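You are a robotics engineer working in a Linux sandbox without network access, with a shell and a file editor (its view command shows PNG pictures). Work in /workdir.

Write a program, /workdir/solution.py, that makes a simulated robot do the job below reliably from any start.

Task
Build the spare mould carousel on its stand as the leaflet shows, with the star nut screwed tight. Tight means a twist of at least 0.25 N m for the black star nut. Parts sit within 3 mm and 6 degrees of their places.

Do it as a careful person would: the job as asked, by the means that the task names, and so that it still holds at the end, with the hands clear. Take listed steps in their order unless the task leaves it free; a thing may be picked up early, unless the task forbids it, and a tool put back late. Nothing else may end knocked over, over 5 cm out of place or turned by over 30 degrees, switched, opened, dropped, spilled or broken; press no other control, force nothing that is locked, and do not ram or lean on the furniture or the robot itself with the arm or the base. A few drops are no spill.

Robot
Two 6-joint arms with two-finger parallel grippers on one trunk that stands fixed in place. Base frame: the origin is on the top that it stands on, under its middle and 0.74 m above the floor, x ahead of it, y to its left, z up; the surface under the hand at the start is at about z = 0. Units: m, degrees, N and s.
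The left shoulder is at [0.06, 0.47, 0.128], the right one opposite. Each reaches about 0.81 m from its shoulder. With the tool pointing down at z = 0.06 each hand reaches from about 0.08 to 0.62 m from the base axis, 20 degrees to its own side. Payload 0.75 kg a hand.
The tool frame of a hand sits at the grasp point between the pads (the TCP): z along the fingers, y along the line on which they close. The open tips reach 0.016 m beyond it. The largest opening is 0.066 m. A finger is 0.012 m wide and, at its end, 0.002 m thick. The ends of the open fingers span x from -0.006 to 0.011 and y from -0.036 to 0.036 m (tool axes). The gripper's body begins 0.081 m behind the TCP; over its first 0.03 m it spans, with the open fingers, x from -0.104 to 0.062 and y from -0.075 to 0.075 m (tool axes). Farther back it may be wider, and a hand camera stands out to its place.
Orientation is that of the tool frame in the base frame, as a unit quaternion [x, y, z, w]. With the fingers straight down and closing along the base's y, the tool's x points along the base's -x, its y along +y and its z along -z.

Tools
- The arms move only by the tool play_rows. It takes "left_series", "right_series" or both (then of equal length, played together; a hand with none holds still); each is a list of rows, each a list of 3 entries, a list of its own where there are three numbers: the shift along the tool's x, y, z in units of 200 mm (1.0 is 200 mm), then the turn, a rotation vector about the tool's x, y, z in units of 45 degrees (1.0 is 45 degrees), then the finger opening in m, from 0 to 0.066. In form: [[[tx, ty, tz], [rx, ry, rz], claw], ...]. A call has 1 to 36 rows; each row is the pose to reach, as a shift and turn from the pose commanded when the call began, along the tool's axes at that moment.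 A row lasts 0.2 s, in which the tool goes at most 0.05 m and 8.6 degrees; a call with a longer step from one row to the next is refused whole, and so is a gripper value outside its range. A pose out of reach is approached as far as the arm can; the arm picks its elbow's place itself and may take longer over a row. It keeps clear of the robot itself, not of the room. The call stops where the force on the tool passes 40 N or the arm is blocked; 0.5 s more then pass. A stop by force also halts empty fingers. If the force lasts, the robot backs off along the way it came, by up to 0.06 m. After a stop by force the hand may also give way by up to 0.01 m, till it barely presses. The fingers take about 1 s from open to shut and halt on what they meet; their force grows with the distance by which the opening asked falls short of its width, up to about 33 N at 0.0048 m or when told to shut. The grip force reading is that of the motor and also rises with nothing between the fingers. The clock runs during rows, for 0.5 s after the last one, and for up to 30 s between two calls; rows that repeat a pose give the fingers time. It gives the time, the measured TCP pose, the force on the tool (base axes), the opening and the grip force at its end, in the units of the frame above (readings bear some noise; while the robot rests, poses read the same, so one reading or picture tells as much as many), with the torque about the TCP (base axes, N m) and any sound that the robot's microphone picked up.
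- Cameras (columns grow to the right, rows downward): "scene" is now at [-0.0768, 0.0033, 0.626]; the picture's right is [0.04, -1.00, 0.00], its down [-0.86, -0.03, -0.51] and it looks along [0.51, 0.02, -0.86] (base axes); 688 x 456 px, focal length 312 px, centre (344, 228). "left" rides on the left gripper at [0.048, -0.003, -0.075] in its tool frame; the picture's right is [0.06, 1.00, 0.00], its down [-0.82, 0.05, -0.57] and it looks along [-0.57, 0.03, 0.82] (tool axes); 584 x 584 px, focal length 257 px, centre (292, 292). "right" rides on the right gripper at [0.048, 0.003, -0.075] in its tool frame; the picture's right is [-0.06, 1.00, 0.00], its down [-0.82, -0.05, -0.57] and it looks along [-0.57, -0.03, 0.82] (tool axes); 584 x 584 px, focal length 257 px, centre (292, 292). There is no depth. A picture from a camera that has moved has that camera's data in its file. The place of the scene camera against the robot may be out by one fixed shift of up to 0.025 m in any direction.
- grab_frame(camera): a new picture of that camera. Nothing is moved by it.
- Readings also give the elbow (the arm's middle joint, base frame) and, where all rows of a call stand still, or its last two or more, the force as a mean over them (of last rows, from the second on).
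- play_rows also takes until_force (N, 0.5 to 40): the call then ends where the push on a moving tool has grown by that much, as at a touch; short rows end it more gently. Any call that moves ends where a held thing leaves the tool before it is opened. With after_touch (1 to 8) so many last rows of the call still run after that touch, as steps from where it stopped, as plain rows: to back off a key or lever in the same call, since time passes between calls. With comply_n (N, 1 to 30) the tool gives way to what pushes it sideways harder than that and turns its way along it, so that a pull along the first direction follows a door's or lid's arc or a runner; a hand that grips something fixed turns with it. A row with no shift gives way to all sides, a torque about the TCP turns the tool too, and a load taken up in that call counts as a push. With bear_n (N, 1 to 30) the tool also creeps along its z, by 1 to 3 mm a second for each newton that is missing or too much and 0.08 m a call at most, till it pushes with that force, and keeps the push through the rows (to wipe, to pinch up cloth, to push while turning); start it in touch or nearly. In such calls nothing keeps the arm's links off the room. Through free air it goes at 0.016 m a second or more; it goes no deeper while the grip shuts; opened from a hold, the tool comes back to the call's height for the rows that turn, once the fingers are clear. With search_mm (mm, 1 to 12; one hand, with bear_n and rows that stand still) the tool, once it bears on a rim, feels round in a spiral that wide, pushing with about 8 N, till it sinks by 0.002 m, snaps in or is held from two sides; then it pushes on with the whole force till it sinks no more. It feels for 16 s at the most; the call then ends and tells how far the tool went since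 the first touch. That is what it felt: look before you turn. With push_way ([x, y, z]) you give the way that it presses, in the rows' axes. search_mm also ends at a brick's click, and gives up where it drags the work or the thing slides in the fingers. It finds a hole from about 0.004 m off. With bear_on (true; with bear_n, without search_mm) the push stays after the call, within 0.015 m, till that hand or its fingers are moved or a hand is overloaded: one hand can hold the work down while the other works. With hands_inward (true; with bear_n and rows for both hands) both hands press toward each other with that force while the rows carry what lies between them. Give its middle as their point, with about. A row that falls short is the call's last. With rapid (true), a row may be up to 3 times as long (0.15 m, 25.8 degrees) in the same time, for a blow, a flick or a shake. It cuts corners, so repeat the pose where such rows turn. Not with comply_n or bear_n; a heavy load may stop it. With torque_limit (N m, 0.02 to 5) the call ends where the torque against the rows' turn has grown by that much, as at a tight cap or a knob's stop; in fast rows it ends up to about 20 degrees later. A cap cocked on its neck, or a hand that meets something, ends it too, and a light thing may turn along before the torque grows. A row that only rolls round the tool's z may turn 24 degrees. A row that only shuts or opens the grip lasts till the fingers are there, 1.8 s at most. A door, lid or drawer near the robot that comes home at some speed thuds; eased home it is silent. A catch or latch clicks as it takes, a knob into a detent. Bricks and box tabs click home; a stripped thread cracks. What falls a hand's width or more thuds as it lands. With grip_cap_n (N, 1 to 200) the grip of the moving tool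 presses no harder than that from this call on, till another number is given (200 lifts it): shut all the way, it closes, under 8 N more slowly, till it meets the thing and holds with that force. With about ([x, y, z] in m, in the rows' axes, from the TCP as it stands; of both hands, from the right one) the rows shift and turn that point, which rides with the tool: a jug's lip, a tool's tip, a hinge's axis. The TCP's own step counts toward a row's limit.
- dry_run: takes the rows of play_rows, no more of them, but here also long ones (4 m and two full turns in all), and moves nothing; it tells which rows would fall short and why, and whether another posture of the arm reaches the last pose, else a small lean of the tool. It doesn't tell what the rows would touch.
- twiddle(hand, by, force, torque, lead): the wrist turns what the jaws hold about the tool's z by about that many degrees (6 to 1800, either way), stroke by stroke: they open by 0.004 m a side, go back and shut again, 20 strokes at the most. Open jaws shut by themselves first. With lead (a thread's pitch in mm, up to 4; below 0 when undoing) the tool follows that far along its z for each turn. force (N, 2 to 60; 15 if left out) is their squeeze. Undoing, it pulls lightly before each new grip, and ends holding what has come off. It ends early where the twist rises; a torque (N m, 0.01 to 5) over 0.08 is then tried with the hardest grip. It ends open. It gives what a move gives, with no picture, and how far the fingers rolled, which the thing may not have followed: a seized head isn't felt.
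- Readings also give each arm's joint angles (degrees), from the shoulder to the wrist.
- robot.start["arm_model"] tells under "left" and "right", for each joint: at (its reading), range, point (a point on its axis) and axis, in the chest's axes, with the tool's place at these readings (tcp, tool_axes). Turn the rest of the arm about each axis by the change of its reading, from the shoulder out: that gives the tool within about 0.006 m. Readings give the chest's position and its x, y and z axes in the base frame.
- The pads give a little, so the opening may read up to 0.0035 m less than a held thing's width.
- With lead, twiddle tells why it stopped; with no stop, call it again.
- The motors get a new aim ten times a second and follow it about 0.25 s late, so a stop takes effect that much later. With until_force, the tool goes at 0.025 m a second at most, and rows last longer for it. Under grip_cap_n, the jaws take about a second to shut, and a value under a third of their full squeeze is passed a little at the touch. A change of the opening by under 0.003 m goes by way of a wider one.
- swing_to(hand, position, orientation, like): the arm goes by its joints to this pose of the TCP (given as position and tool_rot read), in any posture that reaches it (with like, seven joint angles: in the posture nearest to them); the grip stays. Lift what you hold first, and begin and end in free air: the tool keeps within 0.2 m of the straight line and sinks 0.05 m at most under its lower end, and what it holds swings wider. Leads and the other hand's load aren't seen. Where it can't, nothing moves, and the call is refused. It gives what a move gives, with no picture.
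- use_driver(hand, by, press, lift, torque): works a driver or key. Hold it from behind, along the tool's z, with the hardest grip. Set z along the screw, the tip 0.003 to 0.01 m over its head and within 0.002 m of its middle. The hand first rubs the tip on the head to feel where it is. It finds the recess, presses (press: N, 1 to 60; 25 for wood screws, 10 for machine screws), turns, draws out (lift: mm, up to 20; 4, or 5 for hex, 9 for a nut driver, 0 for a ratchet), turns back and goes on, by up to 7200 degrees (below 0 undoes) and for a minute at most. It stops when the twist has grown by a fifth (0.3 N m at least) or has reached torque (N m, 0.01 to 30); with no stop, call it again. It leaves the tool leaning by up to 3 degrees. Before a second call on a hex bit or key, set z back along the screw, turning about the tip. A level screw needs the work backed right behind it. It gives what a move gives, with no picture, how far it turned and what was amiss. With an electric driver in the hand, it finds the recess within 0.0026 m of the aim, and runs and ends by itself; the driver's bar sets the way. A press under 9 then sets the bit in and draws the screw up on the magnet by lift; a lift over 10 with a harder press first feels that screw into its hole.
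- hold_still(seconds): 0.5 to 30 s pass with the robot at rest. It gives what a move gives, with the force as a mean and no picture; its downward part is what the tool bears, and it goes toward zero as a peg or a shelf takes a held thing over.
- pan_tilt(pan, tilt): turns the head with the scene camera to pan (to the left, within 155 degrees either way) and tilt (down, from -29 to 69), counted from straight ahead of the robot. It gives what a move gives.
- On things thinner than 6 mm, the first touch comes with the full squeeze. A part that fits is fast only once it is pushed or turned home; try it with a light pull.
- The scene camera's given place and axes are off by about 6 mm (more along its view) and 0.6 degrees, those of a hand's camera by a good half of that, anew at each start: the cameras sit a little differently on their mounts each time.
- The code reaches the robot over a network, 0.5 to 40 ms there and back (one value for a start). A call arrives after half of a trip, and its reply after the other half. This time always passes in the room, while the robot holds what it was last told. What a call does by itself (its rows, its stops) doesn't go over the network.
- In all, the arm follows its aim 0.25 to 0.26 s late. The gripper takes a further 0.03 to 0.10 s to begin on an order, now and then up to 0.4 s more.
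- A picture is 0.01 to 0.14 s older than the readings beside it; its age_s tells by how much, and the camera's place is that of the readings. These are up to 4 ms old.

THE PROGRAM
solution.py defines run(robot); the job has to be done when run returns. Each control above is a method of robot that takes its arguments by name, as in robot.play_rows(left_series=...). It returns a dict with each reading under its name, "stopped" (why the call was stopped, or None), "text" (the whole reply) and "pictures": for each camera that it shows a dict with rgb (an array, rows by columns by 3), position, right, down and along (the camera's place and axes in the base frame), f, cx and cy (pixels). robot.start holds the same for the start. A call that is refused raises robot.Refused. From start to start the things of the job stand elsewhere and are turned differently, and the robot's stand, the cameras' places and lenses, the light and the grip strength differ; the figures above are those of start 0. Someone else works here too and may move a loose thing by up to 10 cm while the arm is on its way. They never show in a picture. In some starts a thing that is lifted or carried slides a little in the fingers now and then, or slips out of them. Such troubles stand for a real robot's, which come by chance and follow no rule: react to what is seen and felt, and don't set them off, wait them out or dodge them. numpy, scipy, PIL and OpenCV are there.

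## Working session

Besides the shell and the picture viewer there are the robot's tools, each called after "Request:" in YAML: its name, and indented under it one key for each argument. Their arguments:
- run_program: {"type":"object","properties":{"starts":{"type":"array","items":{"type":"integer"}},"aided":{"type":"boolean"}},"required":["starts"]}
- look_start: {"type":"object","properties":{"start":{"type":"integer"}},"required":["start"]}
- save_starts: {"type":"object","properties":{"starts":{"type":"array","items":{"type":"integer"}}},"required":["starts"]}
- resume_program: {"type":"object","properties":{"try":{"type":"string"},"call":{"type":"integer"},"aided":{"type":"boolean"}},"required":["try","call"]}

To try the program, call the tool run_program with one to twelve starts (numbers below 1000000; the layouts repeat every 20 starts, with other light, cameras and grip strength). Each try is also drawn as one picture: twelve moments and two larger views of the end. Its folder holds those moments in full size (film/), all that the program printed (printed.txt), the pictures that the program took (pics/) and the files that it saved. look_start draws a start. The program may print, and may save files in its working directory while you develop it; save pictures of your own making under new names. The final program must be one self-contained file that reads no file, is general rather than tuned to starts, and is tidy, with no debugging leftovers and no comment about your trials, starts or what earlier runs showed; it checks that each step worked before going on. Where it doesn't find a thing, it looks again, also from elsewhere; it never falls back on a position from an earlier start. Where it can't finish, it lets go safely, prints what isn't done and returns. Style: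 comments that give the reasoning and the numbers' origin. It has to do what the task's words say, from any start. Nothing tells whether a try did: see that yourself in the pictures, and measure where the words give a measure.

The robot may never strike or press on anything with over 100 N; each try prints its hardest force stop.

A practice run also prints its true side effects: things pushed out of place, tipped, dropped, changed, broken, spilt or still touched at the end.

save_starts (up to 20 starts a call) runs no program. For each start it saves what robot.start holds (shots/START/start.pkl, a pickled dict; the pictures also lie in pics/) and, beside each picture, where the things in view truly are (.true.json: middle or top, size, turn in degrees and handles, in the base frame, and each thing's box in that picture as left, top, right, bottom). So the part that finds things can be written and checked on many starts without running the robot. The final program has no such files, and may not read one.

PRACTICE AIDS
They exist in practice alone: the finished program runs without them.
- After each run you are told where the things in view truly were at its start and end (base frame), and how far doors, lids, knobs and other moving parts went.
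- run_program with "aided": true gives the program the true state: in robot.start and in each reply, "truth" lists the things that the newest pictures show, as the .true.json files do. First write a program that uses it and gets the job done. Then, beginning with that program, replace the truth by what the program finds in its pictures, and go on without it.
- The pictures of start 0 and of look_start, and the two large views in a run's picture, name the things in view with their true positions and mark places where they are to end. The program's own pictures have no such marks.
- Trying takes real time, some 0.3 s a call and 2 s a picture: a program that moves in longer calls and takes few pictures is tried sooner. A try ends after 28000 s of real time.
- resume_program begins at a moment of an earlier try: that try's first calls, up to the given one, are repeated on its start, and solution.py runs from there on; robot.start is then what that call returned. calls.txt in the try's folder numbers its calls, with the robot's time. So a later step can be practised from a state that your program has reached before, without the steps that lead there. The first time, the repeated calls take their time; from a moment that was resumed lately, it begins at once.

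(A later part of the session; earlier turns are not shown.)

```bash
cd /workdir; cat src/e_world.py
```

```text
# ---------------------------------------------------------------------------------------------------------------------
# The map of the bench
# ---------------------------------------------------------------------------------------------------------------------

# How far a thing may be from its first guess: in tilt about x and y and in turn (degrees), then along x, y and z.
FLAT = (0.15, 0.15, 20, 0.05, 0.05, 0.3 * MM)   # it stands on the bench
PROPPED = (8, 8, 20, 0.05, 0.05, 5 * MM)        # it lies, and may lean on something
FITTED = (3, 3, 20, 5 * MM, 5 * MM, 5 * MM)     # it was put into the carousel
BENCH = np.array([(-0.1, -0.68), (0.8, 0.68)])  # the corners of what the arms can reach
PARTS_AREA = np.array([(-0.06, -0.56), (0.72, 0.56)])  # the part of it between the arms' feet and the side leaflets


def weights(slack):
    return 1 / np.r_[np.radians(slack[:3]), slack[3:]]


class Thing:
    """A thing for as long as it stays in one place."""

    def __init__(self, shape, T, slack):
        self.shape, self.slack, self.step = shape, slack, np.zeros(6)
        self.pivot = pose(at=carry(T, shape.middle[None])[0])
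        self.local = inverse(self.pivot) @ T
        self.sightings, self.doubts = [], 0

    @property
    def T(self):
        return self.pivot @ nudge(self.step) @ self.local

    @property
    def middle(self):
        return self.pivot[:3, 3] + self.step[3:]


class Clutter:
    """The heights of all that is not on the map by name. Space is free once a camera has looked through it."""
    CELL = 0.008
    LEVELS = np.array([0, 10, 20, 35, 50, 70, 100, 130, 170, 220, 290]) * MM  # the leaflets end below the last

    def __init__(self):
        x, y = (np.arange(a, b, self.CELL) for a, b in BENCH.T)
        self.points = lattice(x, y, self.LEVELS).reshape(len(x), len(y), -1, 3)
        self.free = np.zeros(self.points.shape[:3], bool)
        self.suspect = np.zeros(self.points.shape[:2], bool)
        self.field = None

    def carve(self, view, depths):
        """depths: how far the sight is clear at each pixel, 0 where it ends on something unknown."""
        local = carry(inverse(view.T), self.points.reshape(-1, 3)).reshape(self.points.shape)
        uv = view.pixels(local)
        seen = view.inside(uv) & (local[..., 2] > 0.05) & ~view.at(view.fingers, uv)
        clear = view.at(depths, uv)
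        self.free |= seen & (local[..., 2] < clear)
        self.suspect |= (seen & (clear == 0))[..., 0]
        self.field = None

    def heights(self):
        """Nothing here overhangs, so a column is free from its lowest free level on; two in a row must agree."""
        free = self.free.copy()
        free[..., :-1] &= self.free[..., 1:]
        free[..., 0] |= ~self.suspect
        free[..., -1] = True
        return self.LEVELS[free.argmax(2)]

    def distance(self, points):
        if self.field is None:
            self.field = ndimage.distance_transform_edt(self.heights()[..., None] <= np.arange(46) * self.CELL, self.CELL)
        index = (points - np.r_[BENCH[0], 0]) / self.CELL
        return ndimage.map_coordinates(self.field, np.moveaxis(index, -1, 0), order=1, mode='nearest') - self.CELL / 2


class World:
    """Where the things are, and the calibration that makes all pictures of them agree."""
    KIT = {STAND: 1, PLATE: 1, RACK: 1, BELL: 1, CUP: 5, RING: 1, NUT: 1, EJECTOR: 5}
    # How far the arms' errors may go: the joints' offsets and flex, and the mount once the fingers have placed it.
    ARM_SLACK = np.r_[[2.5] * 6, 1e-3, 0.1, 0.1, 0.4, 0.4, 1e-3, np.radians([0.25] * 3), [0.5 * MM] * 3]
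    SCENE_SLACK = (0.7, 0.7, 0.7, 0.015, 0.015, 0.015)

    def __init__(self, arms):
        self.arms = arms
        self.things = []   # those that are there now
        self.history = []  # these and those that have been moved since; their sightings still calibrate
        self.clutter = Clutter()
        self.scene_step = np.zeros(6)  # the head stays put, so all its pictures are off alike

    def all(self, shape):
        return [t for t in self.things if t.shape is shape]

    def add(self, shape, T, slack):
        self.things.append(Thing(shape, T, slack))
        self.history.append(self.things[-1])
        return self.things[-1]

    def solids(self, without=()):
        return [(t.shape, t.T) for t in self.things if t not in without]

    def screens(self, view, shape, middle, without=(), extra=0.0):
        """The things that may stand between the camera and a thing there."""
        ray = middle - view.T[:3, 3]
        found = []
        for other, T in self.solids(without) + view.held:
            to = carry(T, other.middle[None])[0] - view.T[:3, 3]
            share = np.clip(to @ ray / (ray @ ray), 0, 1)
            if length(to - share * ray) < other.reach + share * (shape.reach + extra):
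                found.append((other, T))
        return found

    # -- calibration

    def adjust(self):
        """Least squares over the arms' errors, each picture's own error and the things' poses."""
        marks = [t for t in self.history if t.sightings]
        pairs = [(k, s) for k, t in enumerate(marks) for s in t.sightings]
        if not pairs:
            return
        sightings, mark_of = [s for _, s in pairs], np.array([k for k, _ in pairs])
        views = list({s.view: 0 for s in sightings})
        view_of = np.array([views.index(s.view) for s in sightings])
        arm_of = np.array([self.arms.index(v.arm) if v.arm else 0 for v in views])
        step_ids = np.array([k + 1 if v.arm else 0 for k, v in enumerate(views)])
        first_view, first_mark = 36, 36 + 6 * (len(views) + 1)
        x = np.concatenate([a.errors for a in self.arms] + [self.scene_step] + [v.step for v in views] + [t.step for t in marks])
        prior = np.concatenate([1 / self.ARM_SLACK] * 2 + [weights(self.SCENE_SLACK)]
                               + [weights((0.12,) * 3 + (0.6 * MM,) * 3) / (1 + 6 * v.load) for v in views]
                               + [weights(t.slack) for t in marks]) ** 2
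        columns = np.hstack([18 * arm_of[view_of, None] + np.arange(18), first_view + 6 * step_ids[view_of, None] + np.arange(6),
                             first_mark + 6 * mark_of[:, None] + np.arange(6)])
        seen, roots = np.array([s.seen for s in sightings]), np.array([s.root for s in sightings])
        pivots, places = np.array([t.pivot for t in marks]), np.array([t.local for t in marks])
        riders = [(arm, [k for k, v in enumerate(views) if v.arm is arm]) for arm in self.arms]

        def misses(x):
            cameras = np.array([v.given for v in views])
            for k, (arm, own) in enumerate(riders):
                arm.errors = x[18 * k:18 * k + 18]
                if own:
                    joints = arm.true(np.array([views[i].joints for i in own]), [views[i].load for i in own])
                    cameras[own] = arm.forward(joints) @ arm.mount
            cameras = cameras @ nudge(x[first_view:first_mark].reshape(-1, 6)[step_ids])
            mapped = inverse(pivots @ nudge(x[first_mark:].reshape(-1, 6)) @ places)
            return (roots @ step_of(mapped[mark_of] @ cameras[view_of] @ seen)[..., None])[..., 0]

        def slopes(x, miss):
            """Each sighting depends on 30 unknowns, so all those of one kind can be probed at once."""
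            found = np.zeros((len(sightings), 6, 30))
            for k in range(30):
                probe = x.copy()
                probe[columns[:, k]] += 1e-6
                found[..., k] = (misses(probe) - miss) / 1e-6
            return sparse.csr_matrix((found.ravel(), np.repeat(columns, 6, 0).ravel(), 30 * np.arange(miss.size + 1)),
                                     (miss.size, len(x)))

        for round_ in range(6):
            miss = misses(x)
            if round_ % 3 == 0:
                slope = slopes(x, miss)
            trust = np.repeat(1 / (1 + (miss ** 2).sum(1) / 16), 6)  # a sighting 4 sigma off counts half
            normal = (slope.T @ sparse.diags(trust) @ slope).toarray() + np.diag(prior)
            x = x - np.linalg.solve(normal, slope.T @ (trust * miss.ravel()) + prior * x)
        for s, miss in zip(sightings, misses(x)):
            s.miss = length(miss)
        steps = x[first_view:first_mark].reshape(-1, 6)
        self.scene_step = steps[0]
        for view, k in zip(views, step_ids):
            view.step = steps[k]
            view.place()
        for thing, step in zip(marks, x[first_mark:].reshape(-1, 6)):
            thing.step = step

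    def align(self, view):
        """Turn a camera whose arm is not calibrated yet till the things' colours fall on the picture's."""
        skins = [view.skin(t.shape, t.T) for t in self.things]
        skins = [(carry(inverse(view.T), p[::1 + len(p) // 40]), c[::1 + len(p) // 40]) for p, c in skins if len(p) > 10]
        best = np.zeros(3)
        for reach, pitch in ((7.5, 1.5), (1.5, 0.3)):
            turns = best + np.radians(lattice(*[span(reach, pitch)] * 3))
            poses = inverse(nudge(np.c_[turns, np.zeros_like(turns)]))
            score = sum(view.colour_match(view.pixels(carry(poses, p)), c) for p, c in skins) - 5 * length(turns) ** 2
            best = turns[score.argmax()]
        view.step = np.r_[best, 0, 0, 0]
        view.place()

    # -- seeing

    def track(self, view, thing, reach=0.009):
        """Look for a thing about where the map has it. None if too little of it is in sight to tell."""
        local = carry(inverse(view.T), thing.middle[None])
        if local[0, 2] < 0.02 or not view.inside(view.pixels(local), -thing.shape.reach / local[0, 2] * view.f)[0]:
            return None
        others = self.screens(view, thing.shape, thing.middle, [thing], reach)
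        pitch = max(2 * length(local[0]) / view.f, reach / 8)
        shifts = lattice(span(reach, pitch), span(reach, pitch), [0])
        score, T = best_shift(view, thing.shape, thing.T, shifts, others)
        sighting = fit(view, thing.shape, T, others, slack=tuple(np.hypot(thing.slack, (2, 2, 0, 0, 0, 0.006))))
        return sighting if sighting and sighting.shown > 0.25 else None

    def vanished(self, view, thing):
        """Whether the picture shows the bench where the thing should be."""
        points, _ = view.skin(thing.shape, thing.T, self.screens(view, thing.shape, thing.middle, [thing]))
        return len(points) > 0.15 * len(thing.shape.skin) and view.at(view.colour['bench'], view.project(points)).mean() > 0.5

    def cover(self, view, grow):
        return view.cover(self.solids() + view.held, grow)

    def lacking(self, view, shape):
        """A thing seen but once may be a look-alike, so it does not end the search."""
        sure = [t for t in self.all(shape) if len(t.sightings) != 1 or t.sightings[0].view is view]
        return len(sure) + sum(s is shape for s, _ in view.held) < self.KIT[shape]

    def seeds(self, view, shape, known):
        """Rays to patches of the shape's colour that lie on the bench and that no known thing accounts for."""
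        colour, radius, mark = shape.mark
        eye = view.T[:3, 3]
        z = carry(shape.rests[0][0], mark[None])[0, 2]
        x, y = (np.arange(a, b, 0.004) for a, b in PARTS_AREA.T)
        local = carry(inverse(view.T), lattice(x, y, [z]))
        uv = view.pixels(local)
        patch = view.at(view.colour[colour] & ~known & ~view.fingers, uv) & view.inside(uv) & (local[:, 2] > 0.03)
        patch &= length(local) < 2 * (eye[2] - z)  # seen from under 30 degrees, things are too much alike
        size = max(3, int(1.6 * radius / 0.004))
        share = ndimage.gaussian_filter(patch.reshape(len(x), len(y)).astype(np.float32), size / 3, mode='constant')
        found, ground = [], view.colour['bench'] | known | view.fingers
        for i, j in zip(*np.nonzero((share == ndimage.maximum_filter(share, size)) & (share > 0.15))):
            # A drawing on a leaflet has no bench round it.
            if view.at(ground, view.project(circle(1.3 * radius + 0.01, 24) + [x[i], y[j], 0])).mean() > 0.4:
                found.append((share[i, j], np.array([x[i], y[j], z]) - eye))
        return [ray for _, ray in sorted(found, key=lambda f: -f[0])[:12]]

    def identify(self, view, shape, ray):
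        """The best sighting of the shape in any of its ways to lie, with its patch of colour on this ray."""
        eye, reach = view.T[:3, 3], 0.008 + 0.15 * shape.reach
        pitch = max(1.5 * length(ray) / view.f, reach / 6)
        shifts, coarse = (lattice(span(reach, p), span(reach, p), [0]) for p in (pitch, reach / 2))
        others = self.screens(view, shape, eye + ray, extra=shape.reach)
        fits = []
        for rests in shape.rests:
            marks = carry(rests, shape.mark[2][None])[:, 0]
            starts = pose(at=(eye + ray * (marks[:, 2:] - eye[2]) / ray[2] - marks) * [1, 1, 0]) @ rests
            uv = view.project(carry(starts, shape.skin[::2])[:, None] + coarse[:, None])
            rough = view.colour_match(uv, shape.colours[::2]).max(1)
            if rough.max() > 0.4:
                fits.append(best_fit(view, shape, starts[np.argsort(-rough)[:10]], shifts, others, 2, slack=(5, 5, 10, 0.02, 0.02, 0.01)))
        return max((s for s in fits if s and s.shown > 0.45), key=lambda s: s.merit, default=None)

    def detect(self, view, shape):
        """Put the things of this shape on the map that the picture shows for the first time."""
        known = self.cover(view, 2) > 0
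        for ray in self.seeds(view, shape, known):
            if not self.lacking(view, shape):
                break
            if view.at(known, view.project(view.T[None, :3, 3] + ray))[0]:
                continue
            sighting = self.identify(view, shape, ray)
            if not sighting:
                continue
            # A true part is all there is in its place: just outside its outline the bench shows.
            inner, outer = (view.cover([(shape, sighting.T)], grow) > 0 for grow in (2, 5))
            band = outer & ~inner & ~known & ~view.fingers
            sighting.clean = view.colour['bench'][band].mean() if band.any() else 1
            self.log(view, shape, ray, sighting)
            if sighting.edges > 0.6 and sighting.colours > 0.65 and sighting.clean > 0.7:
                self.enter(sighting)
                known |= inner

    def log(self, *a):
        pass

    def enter(self, sighting):
        """A new thing. If it stands flat, the bench fixes its height and tilt."""
        shape, T = sighting.shape, sighting.T
        flat = aligned(T, UP * np.sign(T[2, 2]))
        flat[2, 3] = shape.height * (T[2, 2] < 0)
        if shape is not EJECTOR and angle(T[:3, 2], flat[:3, 2]) < 6 and abs(T[2, 3] - flat[2, 3]) < 0.004 + 0.04 * sighting.range:
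            thing = self.add(shape, flat, FLAT)
        else:
            thing = self.add(shape, T, PROPPED)
        thing.sightings.append(sighting)
        return thing

    def carve(self, view):
        bench = cv2.erode(cv2.morphologyEx(view.colour['bench'].astype(np.uint8), cv2.MORPH_CLOSE, np.ones((2, 2))), np.ones((3, 3)))
        self.clutter.carve(view, np.where(bench > 0, 9, self.cover(view, 4)))

    def observe(self, view):
        """Bring the map and the calibration up to date with a picture. Returns the things' sightings in it."""
        if not view.arm:
            view.step = self.scene_step
            view.place()
        for thing in list(self.things):
            sighting = self.track(view, thing)
            if sighting and sighting.good:
                thing.doubts = 0
                # The sharpest sightings are kept, and the newest.
                thing.sightings = sorted(thing.sightings, key=lambda s: s.range * (s.view.arm is not None))[:9] + [sighting]
            elif sighting and thing.shape is not STAND:
                thing.doubts += sighting.shown > 0.6 and sighting.range < 0.4
                if self.vanished(view, thing) or thing.doubts > min(2, len(thing.sightings) - 1):
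                    self.things.remove(thing)
        self.adjust()
        count = len(self.history)
        for thing, sighting in self.seen_in(view).items():
            if sighting.miss > 6 and sighting.edges > 0.7 and sighting.range < 0.25 and thing.shape not in (STAND, RACK):
                thing.sightings.remove(sighting)  # it has been nudged
                self.things.remove(thing)
                self.enter(sighting)
        for shape in self.KIT:
            if self.lacking(view, shape):
                self.detect(view, shape)
        if len(self.history) > count:
            self.adjust()
        return self.seen_in(view)

    def seen_in(self, view):
        return {t: t.sightings[-1] for t in self.things if t.sightings and t.sightings[-1].view is view}
```

```bash
cd /workdir; cat src/f_plan.py; cat dev/dbg.py dev/lib.py dev/mt.py build.py
```

```text
# ---------------------------------------------------------------------------------------------------------------------
# Planning
# ---------------------------------------------------------------------------------------------------------------------

PAD = np.array([3, 0, 16.5]) * MM  # the middle of the fingertips in the tool frame
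HOVER = 0.045                      # how far before a grasp the hand stops to look


def gripper_balls():
    """The gripper as balls (x, y, z, radius): one finger, with y counted from its pad, and the body."""
    finger = []
    for z in np.array([15.5, 11, 5, -2, -10, -20, -32, -46, -62]) * MM:
        x0, x1, y0, y1 = (np.interp(-z, -FINGER[:, 0], column) for column in FINGER.T[1:])
        r = (y1 - y0) / 2
        finger += [(x, y0 + r, z, r) for x in np.linspace(x0 + r, x1 - r, 3)]
    body = [(x, y, -95, 15) for x in (-9, 9) for y in np.linspace(-62, 62, 8)]    # the fingers' rail
    body += [(53, 0, -90, 16), (32, 0, -96, 14), (-28, 0, -95, 16), (-52, 0, -112, 18)]  # the hand camera, brackets
    body += [(x, y, z, 19) for x in (-80, -102) for y in (-9, 9) for z in (-118, -138)]  # the unused depth camera
    body += [(0, 0, z, 34) for z in (-130, -165, -200)]                           # the wrist
    return np.array(finger), np.array(body) * MM


FINGER_BALLS, BODY_BALLS = gripper_balls()


class Grip:
    """A way to hold a part: across its axis at this height and width (mm), the axis this far from the fingertips.

    With a tilt the tool leans by that much from the axis; above 0 its camera is on the low side, where it sees most.
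    """

    def __init__(self, height, width, bite, tilt, cost=0.0):
        self.width, self.tilt, self.cost = width * MM, tilt, cost
        self.pose = shift(z=height * MM) @ pointing(0, tilt) @ pose(at=UP * bite * MM - PAD)


def grips(height, width, bite, tilts, best=15, cost=0.0):
    return [Grip(height, width, bite, t, cost + ((t - best) / 45) ** 2) for t in tilts]


UPRIGHT_TILTS = (-15, 0, 15, 30)
LYING_TILTS = (-45, 45, 60, 90, -90, 120, 135)
GRIPS = {
    RING: grips(6, 50, 3.5, (0, 12, 25), best=20),
    PLATE: grips(24, 38, 9, (0, 15, 25), best=5),
    CUP: grips(35, 55, 8, UPRIGHT_TILTS + LYING_TILTS) + grips(22, 55, 6, (180, 160, -135)),
    EJECTOR: grips(55.5, 32.4, 5, (0, 20, 35, 45, 55, 65, 77, 90, 105, 120, -35, -45, -55, -77, -105, 180), best=40)
    + grips(42, 7.8, 3, (77, 100, -77, -100), best=77, cost=2),
    BELL: grips(41, 54, 6, UPRIGHT_TILTS + LYING_TILTS, best=5) + grips(22, 54, 6, (180, 160, -135)),
    NUT: grips(11, 41, 6, (0,), best=0) + grips(11, 41, 5, (20, 45, 90, 135, 180), cost=2),
}


class Seat:
    """Where a part is to go. It comes down its own axis, and the heights count from its final pose.

    entry: where it hangs clear of everything for a last look
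    mouth: where it is about to touch what guides it
    drop: where it is let go
    base: the thing that it goes on or in
    """

    def __init__(self, T, entry, mouth, drop=0.0, base=None):
        self.T, self.entry, self.mouth, self.drop, self.base = T, entry, mouth, drop, base


def level(T):
    """A round thing's pose, turned about its axis till its y is level."""
    across = np.cross(UP, T[:3, 2])
    if length(across) < 0.1:
        return T
    across /= length(across)
    return pose(np.stack([np.cross(across, T[:3, 2]), across, T[:3, 2]], 1), T[:3, 3])


class Planner:
    """Finds postures and ways among the things on the map, given as a list of (shape, pose), and the clutter."""

    def __init__(self, world, solids):
        self.world, self.solids = world, solids

    def distance(self, points, reach):
        """From each point to the nearest obstacle but the bench; exact up to the reach."""
        flat = points.reshape(-1, 3)
        out = self.world.clutter.distance(flat) - 2 * MM
        for shape, T in self.solids:
            offset = flat - carry(T, shape.middle[None])
            near = np.flatnonzero(np.einsum('ij,ij->i', offset, offset) < (shape.reach + reach) ** 2)
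            out[near] = np.minimum(out[near], shape.distance(carry(inverse(T), flat[near])))
        return out.reshape(points.shape[:-1])

    @staticmethod
    def balls(opening):
        finger = FINGER_BALLS + [0, opening / 2, 0, 0]
        return np.vstack([finger, finger * [1, -1, 1, 1], BODY_BALLS])

    def room(self, tools, opening):
        """The gripper's room at each pose: 0 where it may touch something, 1 and more where it has plenty."""
        balls = self.balls(opening)
        centres = carry(tools, balls[:, :3])
        # The fingertips are placed to a millimetre; farther back, errors of the map and of the tilt add up.
        least, plenty = (np.interp(-balls[:, 2], [0, 0.08], ends) * MM for ends in ([0.5, 3], [8, 22]))
        gaps = np.minimum(self.distance(centres, 0.06), centres[..., 2] + np.where(balls[:, 2] > 0, 6 * MM, 0)) - balls[:, 3]
        above = (centres[..., 2] > balls[:, 3]).all(-1)
        return np.where(above, ((gaps - least) / plenty).min(-1), -1)

    def costs(self, arm, tools, opening, own):
        """The cost of each short way, given as poses of the tool along the last axis but two.

        own: the shape that is between the fingers and its poses, which the open fingers have to clear
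        """
        out = np.full(tools.shape[:-3], np.inf)
        chosen = tools[..., 0, 2, 2] < -0.35  # the fingers point at least 20 degrees down
        q = arm.backward(tools[chosen])
        steady = abs(np.diff(q, axis=-2)).max((-1, -2)) < 40
        out[chosen] = np.where(steady, arm.strain(q).max(-1), np.inf)
        chosen = np.isfinite(out)
        if chosen.any():
            room = np.minimum(self.room(tools[chosen], opening).min(-1), 1)
            shape, poses = own
            balls = self.balls(opening)
            local = carry(inverse(np.broadcast_to(poses, tools[..., 0, :, :].shape)[chosen]) @ tools[chosen][:, 0], balls[:, :3])
            room[(shape.distance(local) - balls[:, 3]).min(-1) < 0.5 * MM] = -1
            out[chosen] += np.where(room > 0, 4 * (1 - room) ** 2, np.inf)
        return out

    @staticmethod
    def turns(shape):
        """The turns about a part's axis at which it may be gripped. The nut's hollows take the pads."""
        return turn('z', {PLATE: np.arange(0, 360, 6), NUT: np.arange(0, 360, 60)}.get(shape, np.arange(0, 360, 15)))

    def picks(self, arm, shape, poses, grip, play=7 * MM):
        """The tool's poses and their costs for gripping a part at each of these poses from each side."""
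        tools = poses[:, None] @ self.turns(shape) @ grip.pose
        ways = [tools @ shift(z=-back) for back in (0, HOVER / 3, HOVER)] + [shift(z=0.04) @ tools]
        costs = self.costs(arm, np.stack(ways, 2), min(OPEN, grip.width + 2 * play), (shape, poses[:, None]))
        return tools, costs + grip.cost + 0.5 * (tools[..., 2, 1] / 0.5) ** 2  # the jaws had best close level

    def places(self, arm, shape, seats, in_part, width, turns=None):
        """The same for setting it on each of these seats, turned each way, with the tool at this pose in its frame."""
        poses = np.array([shift(z=s.drop) @ s.T for s in seats])[:, None] @ (self.turns(shape) if turns is None else turns)
        heights = np.array([np.linspace(0, s.entry - s.drop, 4) for s in seats])
        tools = poses @ in_part
        return tools, self.costs(arm, shift(z=heights[:, None]) @ tools[:, :, None], min(OPEN, width + 8 * MM), (shape, poses))

    def way(self, arm, goal):
        """Joint angles from here to the goal, no higher than it takes to have room: a part may slip."""
        start, end = arm.read, arm.joints_for(goal)
        if not np.isfinite(end).all():
            raise Trouble('out of reach')

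        def raised(q, height):
            T = arm.tool_at(q)
            inward = (arm.shoulder - T[:3, 3]) * [1, 1, 0]
            for share in (0, 0.05, 0.1, 0.2, 0.3):
                up = arm.joints_for(pose(at=share * inward + UP * max(height - T[2, 3], 0)) @ T)
                if np.isfinite(arm.strain(up)) and abs(up - q).max() < 70:
                    return up
            return q - [0, min(35, 110 * max(height - T[2, 3], 0)), 0, 0, 0, 0]  # leaning back always lifts

        best = (np.inf, None)
        for height in [0] + list(np.arange(min(arm.tool[2, 3], goal[2, 3]) + 0.02, 0.36, 0.025)):
            corners = [start, raised(start, height), raised(end, height), end]
            q = np.vstack([np.linspace(a, b, 2 + int(abs(b - a).max() / 2.5))[1:] for a, b in zip(corners, corners[1:])])
            tools = arm.tool_at(q)
            room = self.room(tools, arm.opening)
            _, elbow, wrist, _ = arm.links(q)
            forearm = np.linspace(wrist[:, :3, 3], elbow[:, :3, 3], 6, axis=1)[:, :4]
            room = np.minimum(room, (self.distance(forearm, 0.06).min(1) - 0.03) / 0.02)
            if arm.part:
                hull = carry(tools @ arm.in_hand, arm.part.hull)
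                room = np.minimum(room, np.minimum(self.distance(hull, 0.03), hull[..., 2]).min(1) / 0.02)
            # Near its ends a way cannot have more room than they have.
            tips = tools[:, :3, 3]
            wanted = np.minimum(1, np.minimum(*(room[k] - 0.15 + length(tips - tips[k]) / 0.12 for k in (0, -1))))
            lack = np.maximum(wanted - room, 0).max()
            if lack < best[0]:
                best = (lack, q, ((room < 0) & (room < wanted)).any())
            if lack == 0:
                break
        if best[2]:
            raise Trouble('no free way')
        return best[1]
import pickle,time,traceback,sys
K=np.r_[[57.3]*3,[1e3]*3]
np.set_printoptions(precision=2,suppress=True,linewidth=220,legacy='1.25')
class Spy:
    def __init__(s,robot): s._r=robot; s.start=robot.start; s.Refused=robot.Refused; s.n=0; s.truth=None; s.t=0; s.calls=[]
    def __getattr__(s,name):
        f=getattr(s._r,name)
        def g(**k):
            s.n+=1; r=f(**k); s.truth=r.get('truth') or s.truth; s.t=r.get('time_s',s.t)
            s.calls.append((name,k,{a:b for a,b in r.items() if a!='pictures'}))
            if name not in('play_rows','grab_frame','swing_to','hold_still','pan_tilt') or r.get('stopped') or 'sound' in r.get('text','') or any(o in k for o in('bear_n','torque_limit')):
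                say('   >>',name,{a:b for a,b in k.items() if 'series' not in a},r.get('stopped'),'|',' / '.join(l for l in r['text'].split('\n') if not l.startswith(('left_','right_','chest','head','time_s')))[:500])
            return r
        return g
LOG=open('log.txt','w'); SPY=[None]
def say(*w): print('%3d'%SPY[0].n,*[('%.4g'%x if isinstance(x,(float,np.floating)) else x) for x in w],file=LOG,flush=True)
def _say(self,*w): say(*w)
Job.say=_say
def _noted(self,view,seen):
    im=view.rgb[:,:,::-1].copy(); w=self.world
    for sh,T,col,ot in [(t.shape,t.T,(255,0,255) if t in seen else (0,0,255),w.screens(view,t.shape,t.middle,[t])) for t in w.things]+[(s,T,(255,255,0),()) for s,T in view.held]:
        if carry(inverse(view.T)@T,sh.middle[None])[0,2]<.02: continue
        for u in view.outline(sh,T,ot,pitch=5)[1]: cv2.circle(im,tuple((u*16).astype(int).tolist()),10,col,-1,cv2.LINE_AA,4)
    cv2.imwrite('o%03d.jpg'%SPY[0].n,im,[1,90])
    pickle.dump(dict(T=view.T,f=view.f,bench=view.bench,tool=view.tool,opening=view.opening,held=[(s.name,T) for s,T in view.held],things=[(t.shape.name,t.T,t in seen) for t in w.things],truth=SPY[0].truth,name=view.arm.name if view.arm else 'scene',mount=view.arm.mount if view.arm else None),open('v%03d.pkl'%SPY[0].n,'wb'))
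    say('  look',view.arm.name if view.arm else 'scene','step',view.step*K,' '.join('%s%d/%.0f'%(t.shape.name.split()[-1][:2],s.edges*10,s.miss) for t,s in seen.items() if s.range<.3),'| map',len(w.things))
Job.noted=_noted
def run(robot):
    SPY[0]=spy=Spy(robot); t=time.process_time(); job=Job(spy)
    try: job.build()
    except Exception: say(traceback.format_exc()); print('EXC',traceback.format_exc()[-200:])
    for a in job.arms: say(a.errors[:12],a.bias,a.friction)
    say('cpu',time.process_time()-t)
    pickle.dump(spy.calls,open('calls.pkl','wb'))
import glob,pickle,json
exec(''.join(open(f).read() for f in sorted(glob.glob('/workdir/src/[a-x]_*.py'))))
from mt import mont
np.set_printoptions(precision=4,suppress=True,linewidth=200)
def draw(view,shape,T,size=300,pad=12,others=(),text=None):
    _,uv,_=view.outline(shape,T,others,pitch=3); H,W=view.rgb.shape[:2]
    if len(uv)==0: uv=view.project(T[None,:3,3])
    c=(uv.min(0)+uv.max(0))/2; r=int(max(np.ptp(uv,axis=0))/2+pad); lo=(c-r).astype(int); k=size/(2*r)
    M=np.array([[k,0,-lo[0]*k+(k-1)/2],[0,k,-lo[1]*k+(k-1)/2]]); im=cv2.warpAffine(view.rgb[:,:,::-1],M,(size,size),flags=cv2.INTER_CUBIC)
    for u in uv: cv2.circle(im,tuple((((u-lo+.5)*k-.5)*16).astype(int).tolist()),10,(255,0,255),-1,cv2.LINE_AA,4)
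    if H==584: im=np.ascontiguousarray(im[::-1,::-1])
    if text: cv2.putText(im,text,(3,14),0,.45,(0,255,255))
    return im
def overlay(view,items):
    im=view.rgb[:,:,::-1].copy()
    for shape,T in items:
        for u in view.outline(shape,T,pitch=3)[1]: cv2.circle(im,tuple((u*16).astype(int).tolist()),9,(255,0,255),-1,cv2.LINE_AA,4)
    return im
def classes(view):
    C={'bench':(0,120,0),'grey':(160,160,160),'cream':(150,255,255),'brass':(0,160,255),'wood':(30,70,130),'red':(0,0,255),'blue':(255,0,0),'black':(90,0,90)}
    im=np.zeros_like(view.rgb)
    for k,c in C.items(): im[view.colour[k]]=c
    return im
def start(i): return pickle.load(open(f'/workdir/shots/{i}/start.pkl','rb'))
def truth(i): return json.load(open(f'/workdir/shots/{i}/pics/000_scene.true.json'))['things']
def survey_log(i,run='009'):
    log=pickle.load(open(f'/workdir/runs/{run}_start{i}/log.pkl','rb'))
    class R: start=log[0][1]
    arms=[Arm(R,n) for n in('left','right')]
    for a in arms: a.bracket=find_mount(View(R.start['pictures'][a.name]),a)[0]
    def views():
        for tag,r in log[1:]:
            if tag=='move':
                for a in arms: a.note(r)
                continue
            v=View(r['pictures'][tag],View(R.start['pictures'][tag]).bench); v.truth=r.get('truth')
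            if tag!='scene': v.hold(arms[tag=='right'])
            yield v
    return arms,views()
def all_truth(i):
    import re
    T={}
    for c in('scene','left','right'):
        for t in json.load(open(f'/workdir/shots/{i%20}/pics/000_{c}.true.json'))['things']: T[tuple(t['centre'])]=t
    return list(T.values())
import cv2,numpy as np,sys,glob
def mont(files,out,cols=3,flip=True,crop=None,scale=1,label=True):
    ims=[]
    for f in files:
        im=cv2.imread(f) if isinstance(f,str) else f
        if flip and im.shape[0]==584: im=im[::-1,::-1]
        if crop: im=im[crop[1]:crop[3],crop[0]:crop[2]]
        im=np.ascontiguousarray(im)
        if scale!=1: im=cv2.resize(im,None,fx=scale,fy=scale,interpolation=cv2.INTER_CUBIC if scale>1 else cv2.INTER_AREA)
        if label and isinstance(f,str): cv2.putText(im,f.split('/')[-1][:-4],(5,18),0,0.55,(0,255,255),1)
        ims.append(im)
    H=max(i.shape[0] for i in ims);W=max(i.shape[1] for i in ims)
    ims=[cv2.copyMakeBorder(i,0,H-i.shape[0],0,W-i.shape[1],0) for i in ims]
    while len(ims)%cols: ims.append(np.zeros_like(ims[0]))
    cv2.imwrite(out,np.vstack([np.hstack(ims[r:r+cols]) for r in range(0,len(ims),cols)]))
import glob,sys
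files=sorted(glob.glob('/workdir/src/[a-x]_*.py'))
text=''.join(open(f).read() for f in files)
for extra in sys.argv[1:]: text+='\n\n'+open('/workdir/dev/'+extra).read()
open('/workdir/solution.py','w').write(text)
compile(text,'solution.py','exec')
print(len(text.splitlines()),'lines')
```

```bash
cd /workdir; cat src/g_job.py
```

```text
# ---------------------------------------------------------------------------------------------------------------------
# The job
# ---------------------------------------------------------------------------------------------------------------------

ORDER = (RING, PLATE, CUP, EJECTOR, BELL, NUT)
# Poses of the left hand (x, y, z, yaw, pitch), mirrored for the right one. All are higher than anything on the bench.
PARKED = (0.27, 0.43, 0.3, 0, 0)  # out of the scene camera's sight of the parts and out of the other arm's way
LOOKOUTS = ((0.33, 0.14, 0.23, -50, 10), (0.45, 0.3, 0.22, 0, 0), (0.3, 0.34, 0.22, 20, -10), (0.16, 0.17, 0.22, -100, 0))
POST_TOP = STAND.height


def stance(arm, x, y, z, yaw, pitch):
    return shift(x, -arm.side * y, z) @ pointing(-arm.side * yaw, pitch)


class Plan:
    def __init__(self, cost, thing=None, arm=None, grip=None, tool=None, play=None, seats=None):
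        self.cost, self.thing, self.arm, self.grip, self.tool, self.play, self.seats = cost, thing, arm, grip, tool, play, seats


class Job:
    def __init__(self, robot):
        self.robot = robot
        self.arms = [Arm(robot, 'left'), Arm(robot, 'right')]
        self.world = World(self.arms)
        self.out = None  # the arm that is over the bench
        self.mats = {}   # the mat's colour in each camera
        for name, picture in robot.start['pictures'].items():
            view = View(picture)
            self.mats[name] = view.bench
            for arm in self.arms:
                if arm.name == name:
                    arm.bracket, _ = find_mount(view, arm)

    def say(self, *words):
        pass

    # -- looking

    def picture(self, arm=None):
        name = arm.name if arm else 'scene'
        view = View(self.robot.grab_frame(camera=name)['pictures'][name], self.mats[name])
        if arm:
            view.hold(arm)
        return view

    def look(self, arm=None):
        """Take a picture, measure what the hand holds, and update the map. Returns the sightings of the map's things."""
        view = self.picture(arm)
        if arm and arm.part:
            self.measure_held(view, arm)
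        seen = self.world.observe(view)
        if arm:
            arm.fix = view.tool @ inverse(arm.forward(arm.true(arm.read, arm.load)))
        if not arm or length(view.T[:3, 3] - [0, 0, 0]) > 0:
            self.world.carve(view)
        self.noted(view, seen)
        view.fade()
        return seen

    def noted(self, view, seen):
        pass

    def measure_held(self, view, arm):
        """The jaws fix a part across; it may still have slid along the pads or swung about them."""
        pads = view.tool @ pose(at=PAD - 0.006 * UP)
        part = inverse(pads) @ view.tool @ arm.in_hand
        for swing, slide in ((5, 0.004), (40, 0.014)):
            starts = pads @ turn('y', span(swing, 5)) @ part
            shifts = lattice(span(slide, 0.001 + slide / 14), [0], span(slide, 0.001 + slide / 14)) @ pads[:3, :3].T
            sighting = best_fit(view, arm.part, starts, shifts, slack=(3, 10, 5, 0.01, 0.002, 0.01), about=pads, reaches=(8, 5, 3, 2, 2))
            if sighting and sighting.edges > 0.6 and sighting.colours > 0.6:
                break
        self.say('held', sighting and (sighting.edges, sighting.colours, step_of(inverse(arm.in_hand) @ inverse(view.tool) @ sighting.T) * K))
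        if not (sighting and sighting.good):
            raise Trouble(f'the {arm.part.name} is not seen in the fingers')
        arm.in_hand = inverse(view.tool) @ sighting.T
        view.held = [(arm.part, sighting.T)]

    def survey(self):
        """Map the bench and calibrate: first from the head, then from each hand."""
        for arm in self.arms:
            arm.follow(np.linspace(arm.read, arm.joints_for(stance(arm, *PARKED)), 30)[1:])
        self.robot.pan_tilt(pan=0, tilt=60)
        views = [self.picture()]
        self.noted(views[0], self.world.observe(views[0]))
        for arm in self.arms:
            for k, lookout in enumerate(LOOKOUTS):
                arm.follow(np.linspace(arm.read, arm.joints_for(stance(arm, *lookout)), 30)[1:])
                views.append(self.picture(arm))
                if k < 2 and self.world.things:
                    self.world.align(views[-1])
                self.noted(views[-1], self.world.observe(views[-1]))
            arm.follow(np.linspace(arm.read, arm.joints_for(stance(arm, *PARKED)), 30)[1:])
        for view in views:
            self.world.carve(view)
            view.fade()

    # -- moving

    def planner(self, *without):
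        return Planner(self.world, self.world.solids(without))

    def park(self):
        if self.out:
            self.travel(self.out, stance(self.out, *PARKED))
            self.out = None

    def travel(self, arm, goal):
        if self.out is not arm:
            self.park()
        self.out = arm
        arm.fix = pose()
        arm.follow(self.planner().way(arm, goal))

    def settle(self, arm, goal, point, tolerance=0.8 * MM):
        """Bring the tool to a pose till this point of it is there. Each move ends about 0.7 mm off, at random."""
        for _ in range(6):
            miss = (carry(arm.tool, point[None]) - carry(goal, point[None]))[0]
            if length(miss * [1, 1, 0.5]) < tolerance and length(step_of(inverse(goal) @ arm.tool)[:3]) < np.radians(1):
                break
            arm.follow(arm.line(arm.tool, goal), speed=0.06)
            tolerance *= 1.1
        self.say('settled', _, miss * 1e3)

    # -- what is where

    def best(self, shape):
        return max(self.world.all(shape), key=lambda t: sum(s.merit / s.range for s in t.sightings), default=None)

    def seats(self, shape):
        """The places of the parts of this shape in the carousel, as far as it stands."""
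        stand = self.best(STAND)

        def on_post(z, base=stand):
            return Seat(stand.T @ shift(z=z), POST_TOP + 8 * MM - z, POST_TOP + 3 * MM - z, base=base)

        ring = 50.2 * MM
        plate = ring + RING.height
        cups = plate + (6.8 - 7) * MM
        bell = cups + 12.5 * MM
        if shape is RING:
            return [on_post(ring)]
        if shape is PLATE:
            return [on_post(plate)]
        if shape is CUP:
            return [Seat(t.T @ shift(x * MM, y * MM, -0.2 * MM), 0.02, 0.01, base=t) for t in self.seated(PLATE) for x, y in CUP_SEATS]
        if shape is EJECTOR:
            return [Seat(t.T @ shift(z=(17.1 - 51) * MM), 0.089, 0.056, 0.038, base=t) for t in self.seated(CUP)]
        if shape is BELL:
            seat = on_post(bell)
            seat.mouth = 0.038
            return [seat]
        return [on_post(bell + BELL.height)]

    @staticmethod
    def sits(thing, seat):
        """Whether a part is at a seat; a little stricter than the task's 3 mm and 6 degrees."""
        off = inverse(seat.T) @ thing.T
        turned = thing.shape is PLATE and abs(wrap(heading(off[:3, 0]), 72)) > 3
        return length(carry(off, thing.shape.middle[None])[0] - thing.shape.middle) < 2.7 * MM and angle(off[:3, 2], UP) < 5 and not turned

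    def seated(self, shape):
        seats = self.seats(shape)
        return [t for t in self.world.all(shape) if any(self.sits(t, s) for s in seats)]

    def vacant(self, shape):
        return [s for s in self.seats(shape) if not any(self.sits(t, s) for t in self.world.all(shape))]

    def loose(self, shape):
        seated = self.seated(shape)
        return [t for t in self.world.all(shape) if t not in seated]

    # -- plans

    def place_costs(self, arm, shape, seats, grip, planner):
        """For each side from which a part may be gripped, the least cost of setting it on one of the seats."""
        count = len(planner.turns(shape))
        if grip.width < 0.01 and seats[0].base or shape is NUT and seats[0].base and grip.tilt:
            return np.full(count, np.inf)
        costs = planner.places(arm, shape, seats, grip.pose, grip.width, turn('z', np.arange(0, 360, 6 if shape is PLATE else 15)))[1].min(0)
        if shape is PLATE and seats[0].base:  # only five of its turns fit the pin
            return np.tile(costs.reshape(5, -1).min(0), 5)
        return np.full(count, costs.min())

    def rest_pose(self, thing):
        return level(thing.T) if not thing.shape.period else thing.T

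    def plan(self, things, seats):
        """The best way to take one of these things to one of these seats."""
        shape, best = things[0].shape, Plan(np.inf)
        for arm in self.arms:
            for grip in GRIPS[shape]:
                onward = self.place_costs(arm, shape, seats, grip, self.planner(*things[:len(things) == 1]))
                if not np.isfinite(onward).any():
                    continue
                for thing in things:
                    for play, extra in ((7 * MM, 0), (3.5 * MM, 1.5)):
                        tools, costs = self.planner(thing).picks(arm, shape, self.rest_pose(thing)[None], grip, play)
                        costs = costs[0] + onward + extra + 0.3 * (arm is not self.out) + 2 * (len(thing.sightings) < 2)
                        if costs.min() < best.cost:
                            best = Plan(costs.min(), thing, arm, grip, tools[0, costs.argmin()], play, seats)
        return best

    def spots(self, thing):
        """Open places on the bench, away from the carousel, best first."""
        points = lattice(np.arange(0.08, 0.56, 0.02), np.arange(-0.4, 0.41, 0.02), [0.02])
        points = points[length((points - self.best(STAND).middle)[:, :2]) > 0.19]
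        room = self.planner(thing).distance(points, 0.1) - thing.shape.reach
        merit = np.where(room > 0.012, np.minimum(room, 0.05) - 0.03 * length(points - thing.middle), -np.inf)
        spots = []
        while len(spots) < 10 and np.isfinite(merit.max()):
            spots.append(points[merit.argmax()] * [1, 1, 0])
            merit[length(points - points[merit.argmax()]) < 0.09] = -np.inf
        return spots

    def plan_move(self, thing, seats, future=()):
        """The best way to lay a part down elsewhere or otherwise, so that it can be taken to its seat from there."""
        shape = thing.shape
        rests = [shape.rests[0][::3 if shape is EJECTOR else 99]] + [r[::3] for r in shape.rests[1:] if shape is not EJECTOR and len(r) > 1]
        poses = np.array([pose(at=spot - carry(r, shape.middle[None])[0] * [1, 1, 0]) @ r for spot in self.spots(thing) for r in np.vstack(rests)])
        now, later = self.planner(thing), Planner(self.world, self.world.solids([thing]) + list(future))
        stops = [Seat(T, 0.03, 0.01, 0.5 * MM) for T in poses]
        onward = 12 + 10 * (poses[:, 2, 2] < 0.9)  # if it cannot go on from there, upright is nearer to it than lying
        best = Plan(np.inf)
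        for arm in self.arms:
            for grip in GRIPS[shape]:
                final = self.place_costs(arm, shape, seats, grip, later).min()
                if np.isfinite(final):
                    onward = np.minimum(onward, final + later.picks(arm, shape, poses, grip)[1].min(1))
        for arm in self.arms:
            for grip in GRIPS[shape]:
                for play, extra in ((7 * MM, 0), (3.5 * MM, 1.5)):
                    tools, costs = now.picks(arm, shape, self.rest_pose(thing)[None], grip, play)
                    if costs.min() + extra + onward.min() < best.cost:
                        total = costs.min() + extra + onward + now.places(arm, shape, stops, grip.pose, grip.width)[1].min(1)
                        total += length(poses[:, :3, 3] - thing.middle)
                        if total.min() < best.cost:
                            best = Plan(total.min(), thing, arm, grip, tools[0, costs.argmin()], play, [stops[total.argmin()]])
        return best

    # -- handling

    def pick(self, plan):
        arm, thing, shape, grip = plan.arm, plan.thing, plan.thing.shape, plan.grip
        arm.claw = min(OPEN, grip.width + 2 * plan.play)
        tool, before = plan.tool, thing.T
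        self.travel(arm, tool @ shift(z=-HOVER))
        seen = self.look(arm)
        # The map may have a new entry for it, if it has been nudged.
        thing = min((t for t in seen if t.shape is shape), key=lambda t: length(t.middle - plan.thing.middle), default=None)
        if thing is None or length(thing.middle - carry(before, shape.middle[None])[0]) > 0.015 or angle(thing.T[:3, 2], before[:3, 2]) > 20:
            raise Trouble(f'the {shape.name} is not where it was')
        in_part = inverse(before) @ tool
        now = thing.T if shape.period else pose(aligned(before, thing.T[:3, 2])[:3, :3], thing.T[:3, 3])
        tool = now @ in_part
        self.say('pick', shape.name, 'moved', (tool[:3, 3] - plan.tool[:3, 3]) * 1e3, 'room', self.planner(thing).room(tool, arm.claw))
        self.settle(arm, tool @ shift(z=-0.8 * HOVER), PAD, 1.5 * MM)
        arm.follow(arm.line(arm.tool, tool), speed=0.06)
        self.settle(arm, tool, PAD, 1.2 * MM)
        reply = arm.grip(0)
        self.say('grip', arm.opening, reply[arm.name + '_grasp_force'])
        if not grip.width - 7 * MM < arm.opening < grip.width + 4 * MM:
            raise Trouble(f'the fingers did not close on the {shape.name}')
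        self.world.things.remove(thing)
        arm.part, arm.in_hand = shape, inverse(arm.tool) @ now
        arm.in_hand[1, 3] -= carry(arm.in_hand, (in_part @ pose(at=PAD))[None, :3, 3] * UP)[0, 1]  # the jaws centre it
        arm.follow(arm.line(arm.tool, shift(z=0.04) @ arm.tool), speed=0.08, learn=False)

    def aim(self, arm, seats, width):
        """The seat, and the held part's pose on it, that the arm can best go to as it holds the part now."""
        shape = arm.part
        turns = turn('z', np.arange(0, 360, 72 if shape is PLATE and seats[0].base else 7.5))
        tools, costs = self.planner().places(arm, shape, seats, inverse(arm.in_hand), width, turns)
        costs += np.nan_to_num(length(arm.backward(tools) - arm.read)) / 400
        if not np.isfinite(costs.min()):
            raise Trouble(f'the {shape.name} cannot be set as it is held')
        k, j = np.unravel_index(costs.argmin(), costs.shape)
        return seats[k], seats[k].T @ turns[j]

    def place(self, arm, seats, width):
        shape = arm.part
        seat, goal = self.aim(arm, seats, width)
        self.travel(arm, goal @ shift(z=seat.entry * bool(seat.base)) @ inverse(arm.in_hand) if seat.base else shift(z=seat.entry) @ goal @ inverse(arm.in_hand))
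        self.look(arm)
        if seat.base:
            seat = min(self.seats(shape), key=lambda s: length(s.T[:3, 3] - seat.T[:3, 3]))
            goal = seat.T @ turn('z', heading((inverse(seat.T) @ goal)[:3, 0]) if shape is not PLATE else 72 * round(heading((inverse(seat.T) @ goal)[:3, 0]) / 72))

        def tool(height):
            return shift(z=height) @ goal @ inverse(arm.in_hand)

        def height():
            return ((arm.tool @ arm.in_hand)[:3, 3] - goal[:3, 3])[2]

        self.settle(arm, tool(seat.entry), arm.in_hand[:3, 3], 2 * MM)
        self.settle(arm, tool(seat.mouth), arm.in_hand[:3, 3])
        self.checkpoint(arm, 'mouth')
        if shape is NUT and seat.base:
            return self.screw(arm, tool)
        reply = arm.follow(arm.line(arm.tool, tool(seat.drop - 1 * MM)), speed=0.03, learn=False)
        self.say('down', ((arm.tool @ arm.in_hand)[:3, 3] - goal[:3, 3]) * 1e3, reply[arm.name + '_wrist_force'])
        self.checkpoint(arm, 'down')
        arm.grip(min(OPEN, width + 8 * MM))
        arm.part = None
        thing = self.world.add(shape, goal, FITTED if seat.base else PROPPED if goal[2, 2] < 0.9 else FLAT)
        arm.follow(arm.line(arm.tool, shift(z=max(0.05, seat.entry - seat.drop)) @ arm.tool), speed=0.08)
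        seen = self.look(arm)
        self.say('placed', thing in seen, step_of(inverse(goal) @ thing.T) * K)

    def checkpoint(self, arm, tag):
        pass

    def screw(self, arm, tool):
        raise Trouble('not yet')

    def carry_out(self, plan):
        self.say('PLAN', plan.thing.shape.name, plan.thing.middle, plan.arm.name, 'tilt', plan.grip.tilt, 'cost', plan.cost, 'final' if plan.seats[0].base else plan.seats[0].T[:3, 3])
        self.pick(plan)
        self.place(plan.arm, plan.seats, plan.grip.width)

    def future(self):
        """The plate and the cups as they will stand."""
        plate = self.seats(PLATE)[0].T
        return [(PLATE, plate)] + [(CUP, plate @ shift(x * MM, y * MM)) for x, y in CUP_SEATS]

    def future_seats(self, shape):
        plate = self.seats(PLATE)[0].T
        base = self.best(STAND)
        if shape is CUP:
            return [Seat(plate @ shift(x * MM, y * MM, 0.05), 0.02, 0.01, base=base) for x, y in CUP_SEATS]
        if shape is EJECTOR:
            return [Seat(plate @ shift(x * MM, y * MM, -0.034), 0.089, 0.056, 0.038, base=base) for x, y in CUP_SEATS]
        return self.seats(shape)

    def in_the_way(self):
        """The loose parts that could not be taken once the plate and the cups stand over them."""
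        found, axis = [], self.best(STAND).middle
        for thing in [t for shape in ORDER[2:] for t in self.world.all(shape)]:
            gap = length((carry(thing.T, thing.shape.hull) - axis)[:, :2]).min() - PLATE.radius
            if gap < 0.1:
                later = Planner(self.world, self.world.solids([thing]) + self.future())
                cost = min(later.picks(arm, thing.shape, self.rest_pose(thing)[None], grip)[1].min() for arm in self.arms for grip in GRIPS[thing.shape])
                if gap < 0.005 or cost > 3.5:
                    found.append(thing)
        return found

    def advance(self, shape):
        """One pick and one place towards seating the parts of this shape."""
        if shape in (RING, PLATE):
            for thing in self.in_the_way():
                plan = self.plan_move(thing, self.future_seats(thing.shape), self.future())
                if plan.thing:
                    return self.carry_out(plan)
        things, seats = self.loose(shape), self.vacant(shape)
        if not things:
            raise Trouble(f'no {shape.name} is in sight')
        plan = self.plan(things, seats)
        if plan.cost > 7:
            plan = min([plan] + [self.plan_move(t, seats) for t in things], key=lambda p: p.cost + 3 * (p is not plan))
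        if not plan.thing:
            raise Trouble(f'there is no way to take a {shape.name}')
        self.carry_out(plan)

    def build(self):
        self.survey()
        for shape in ORDER:
            for _ in range(12):
                if not self.vacant(shape):
                    break
                self.advance(shape)
        self.park()


def run(robot):
    Job(robot).build()
```

```bash
cd /workdir; python3 build.py dbg.py
```

```text
1691 lines
```

Request:
run_program:
  starts: [0]
  aided: true

```text
start 0: the program ran to its end; ended at 167 s after 66 calls; force stops 0; side effects: set nut is still touched; picture: runs/010_start0/film.png
truly, at the start (base frame, m): brass thrust ring middle [0.493, 0.387, 0.005], turned -124.0 degrees; index plate middle [0.172, 0.246, 0.019], turned 10.0 degrees; nylon cup mould middle [0.415, -0.02, 0.024], turned -173.0 degrees; brass ejector middle [0.109, 0.003, 0.011], turned 154.0 degrees; nylon cup mould middle [0.197, -0.148, 0.024], turned -14.0 degrees; brass ejector middle [0.582, -0.287, 0.011], turned -127.0 degrees; nylon cup mould middle [0.317, -0.121, 0.024], turned -175.0 degrees; brass ejector middle [0.112, -0.179, 0.011], turned -26.0 degrees; nylon cup mould middle [0.301, -0.214, 0.024], turned 164.0 degrees; brass ejector middle [0.489, -0.253, 0.011], turned -92.0 degrees; nylon cup mould middle [0.194, 0.016, 0.024], turned 98.0 degrees; brass ejector middle [0.15, -0.276, 0.011], turned 138.0 degrees; blue clamp bell middle [0.433, -0.168, 0.025], turned 120.0 degrees; black star nut middle [0.383, 0.156, 0.01], turned -58.0 degrees; carousel leaflet middle [0.615, 0.04, 0.133], turned -91.0 degrees; guide pillar middle [0.42, 0.455, 0.066], turned -90.0 degrees
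truly, at the end (base frame, m): brass thrust ring middle [0.493, 0.387, 0.005], turned -124.0 degrees; index plate middle [0.172, 0.246, 0.019], turned 10.0 degrees; nylon cup mould middle [0.537, -0.362, 0.024], turned 143.0 degrees; brass ejector middle [0.109, 0.003, 0.011], turned 154.0 degrees; nylon cup mould middle [0.197, -0.148, 0.024], turned -14.0 degrees; brass ejector middle [0.582, -0.287, 0.011], turned -127.0 degrees; nylon cup mould middle [0.317, -0.121, 0.024], turned -175.0 degrees; brass ejector middle [0.112, -0.179, 0.011], turned -26.0 degrees; nylon cup mould middle [0.301, -0.214, 0.024], turned 164.0 degrees; brass ejector middle [0.489, -0.253, 0.011], turned -92.0 degrees; nylon cup mould middle [0.076, -0.101, 0.024], turned 99.0 degrees; brass ejector middle [0.15, -0.276, 0.011], turned 138.0 degrees; blue clamp bell middle [0.433, -0.168, 0.025], turned 120.0 degrees; black star nut middle [0.382, 0.156, 0.01], turned -58.0 degrees; carousel leaflet middle [0.615, 0.04, 0.133], turned -91.0 degrees; guide pillar middle [0.42, 0.455, 0.066], turned -90.0 degrees
EXC ck(plan)
    ~~~~~~~~~^^^^^^
  File "solution.py", line 1543, in pick
    raise Trouble(f'the fingers did not close on the {shape.name}')
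<run_path>.Trouble: the fingers did not close on the star nut
```

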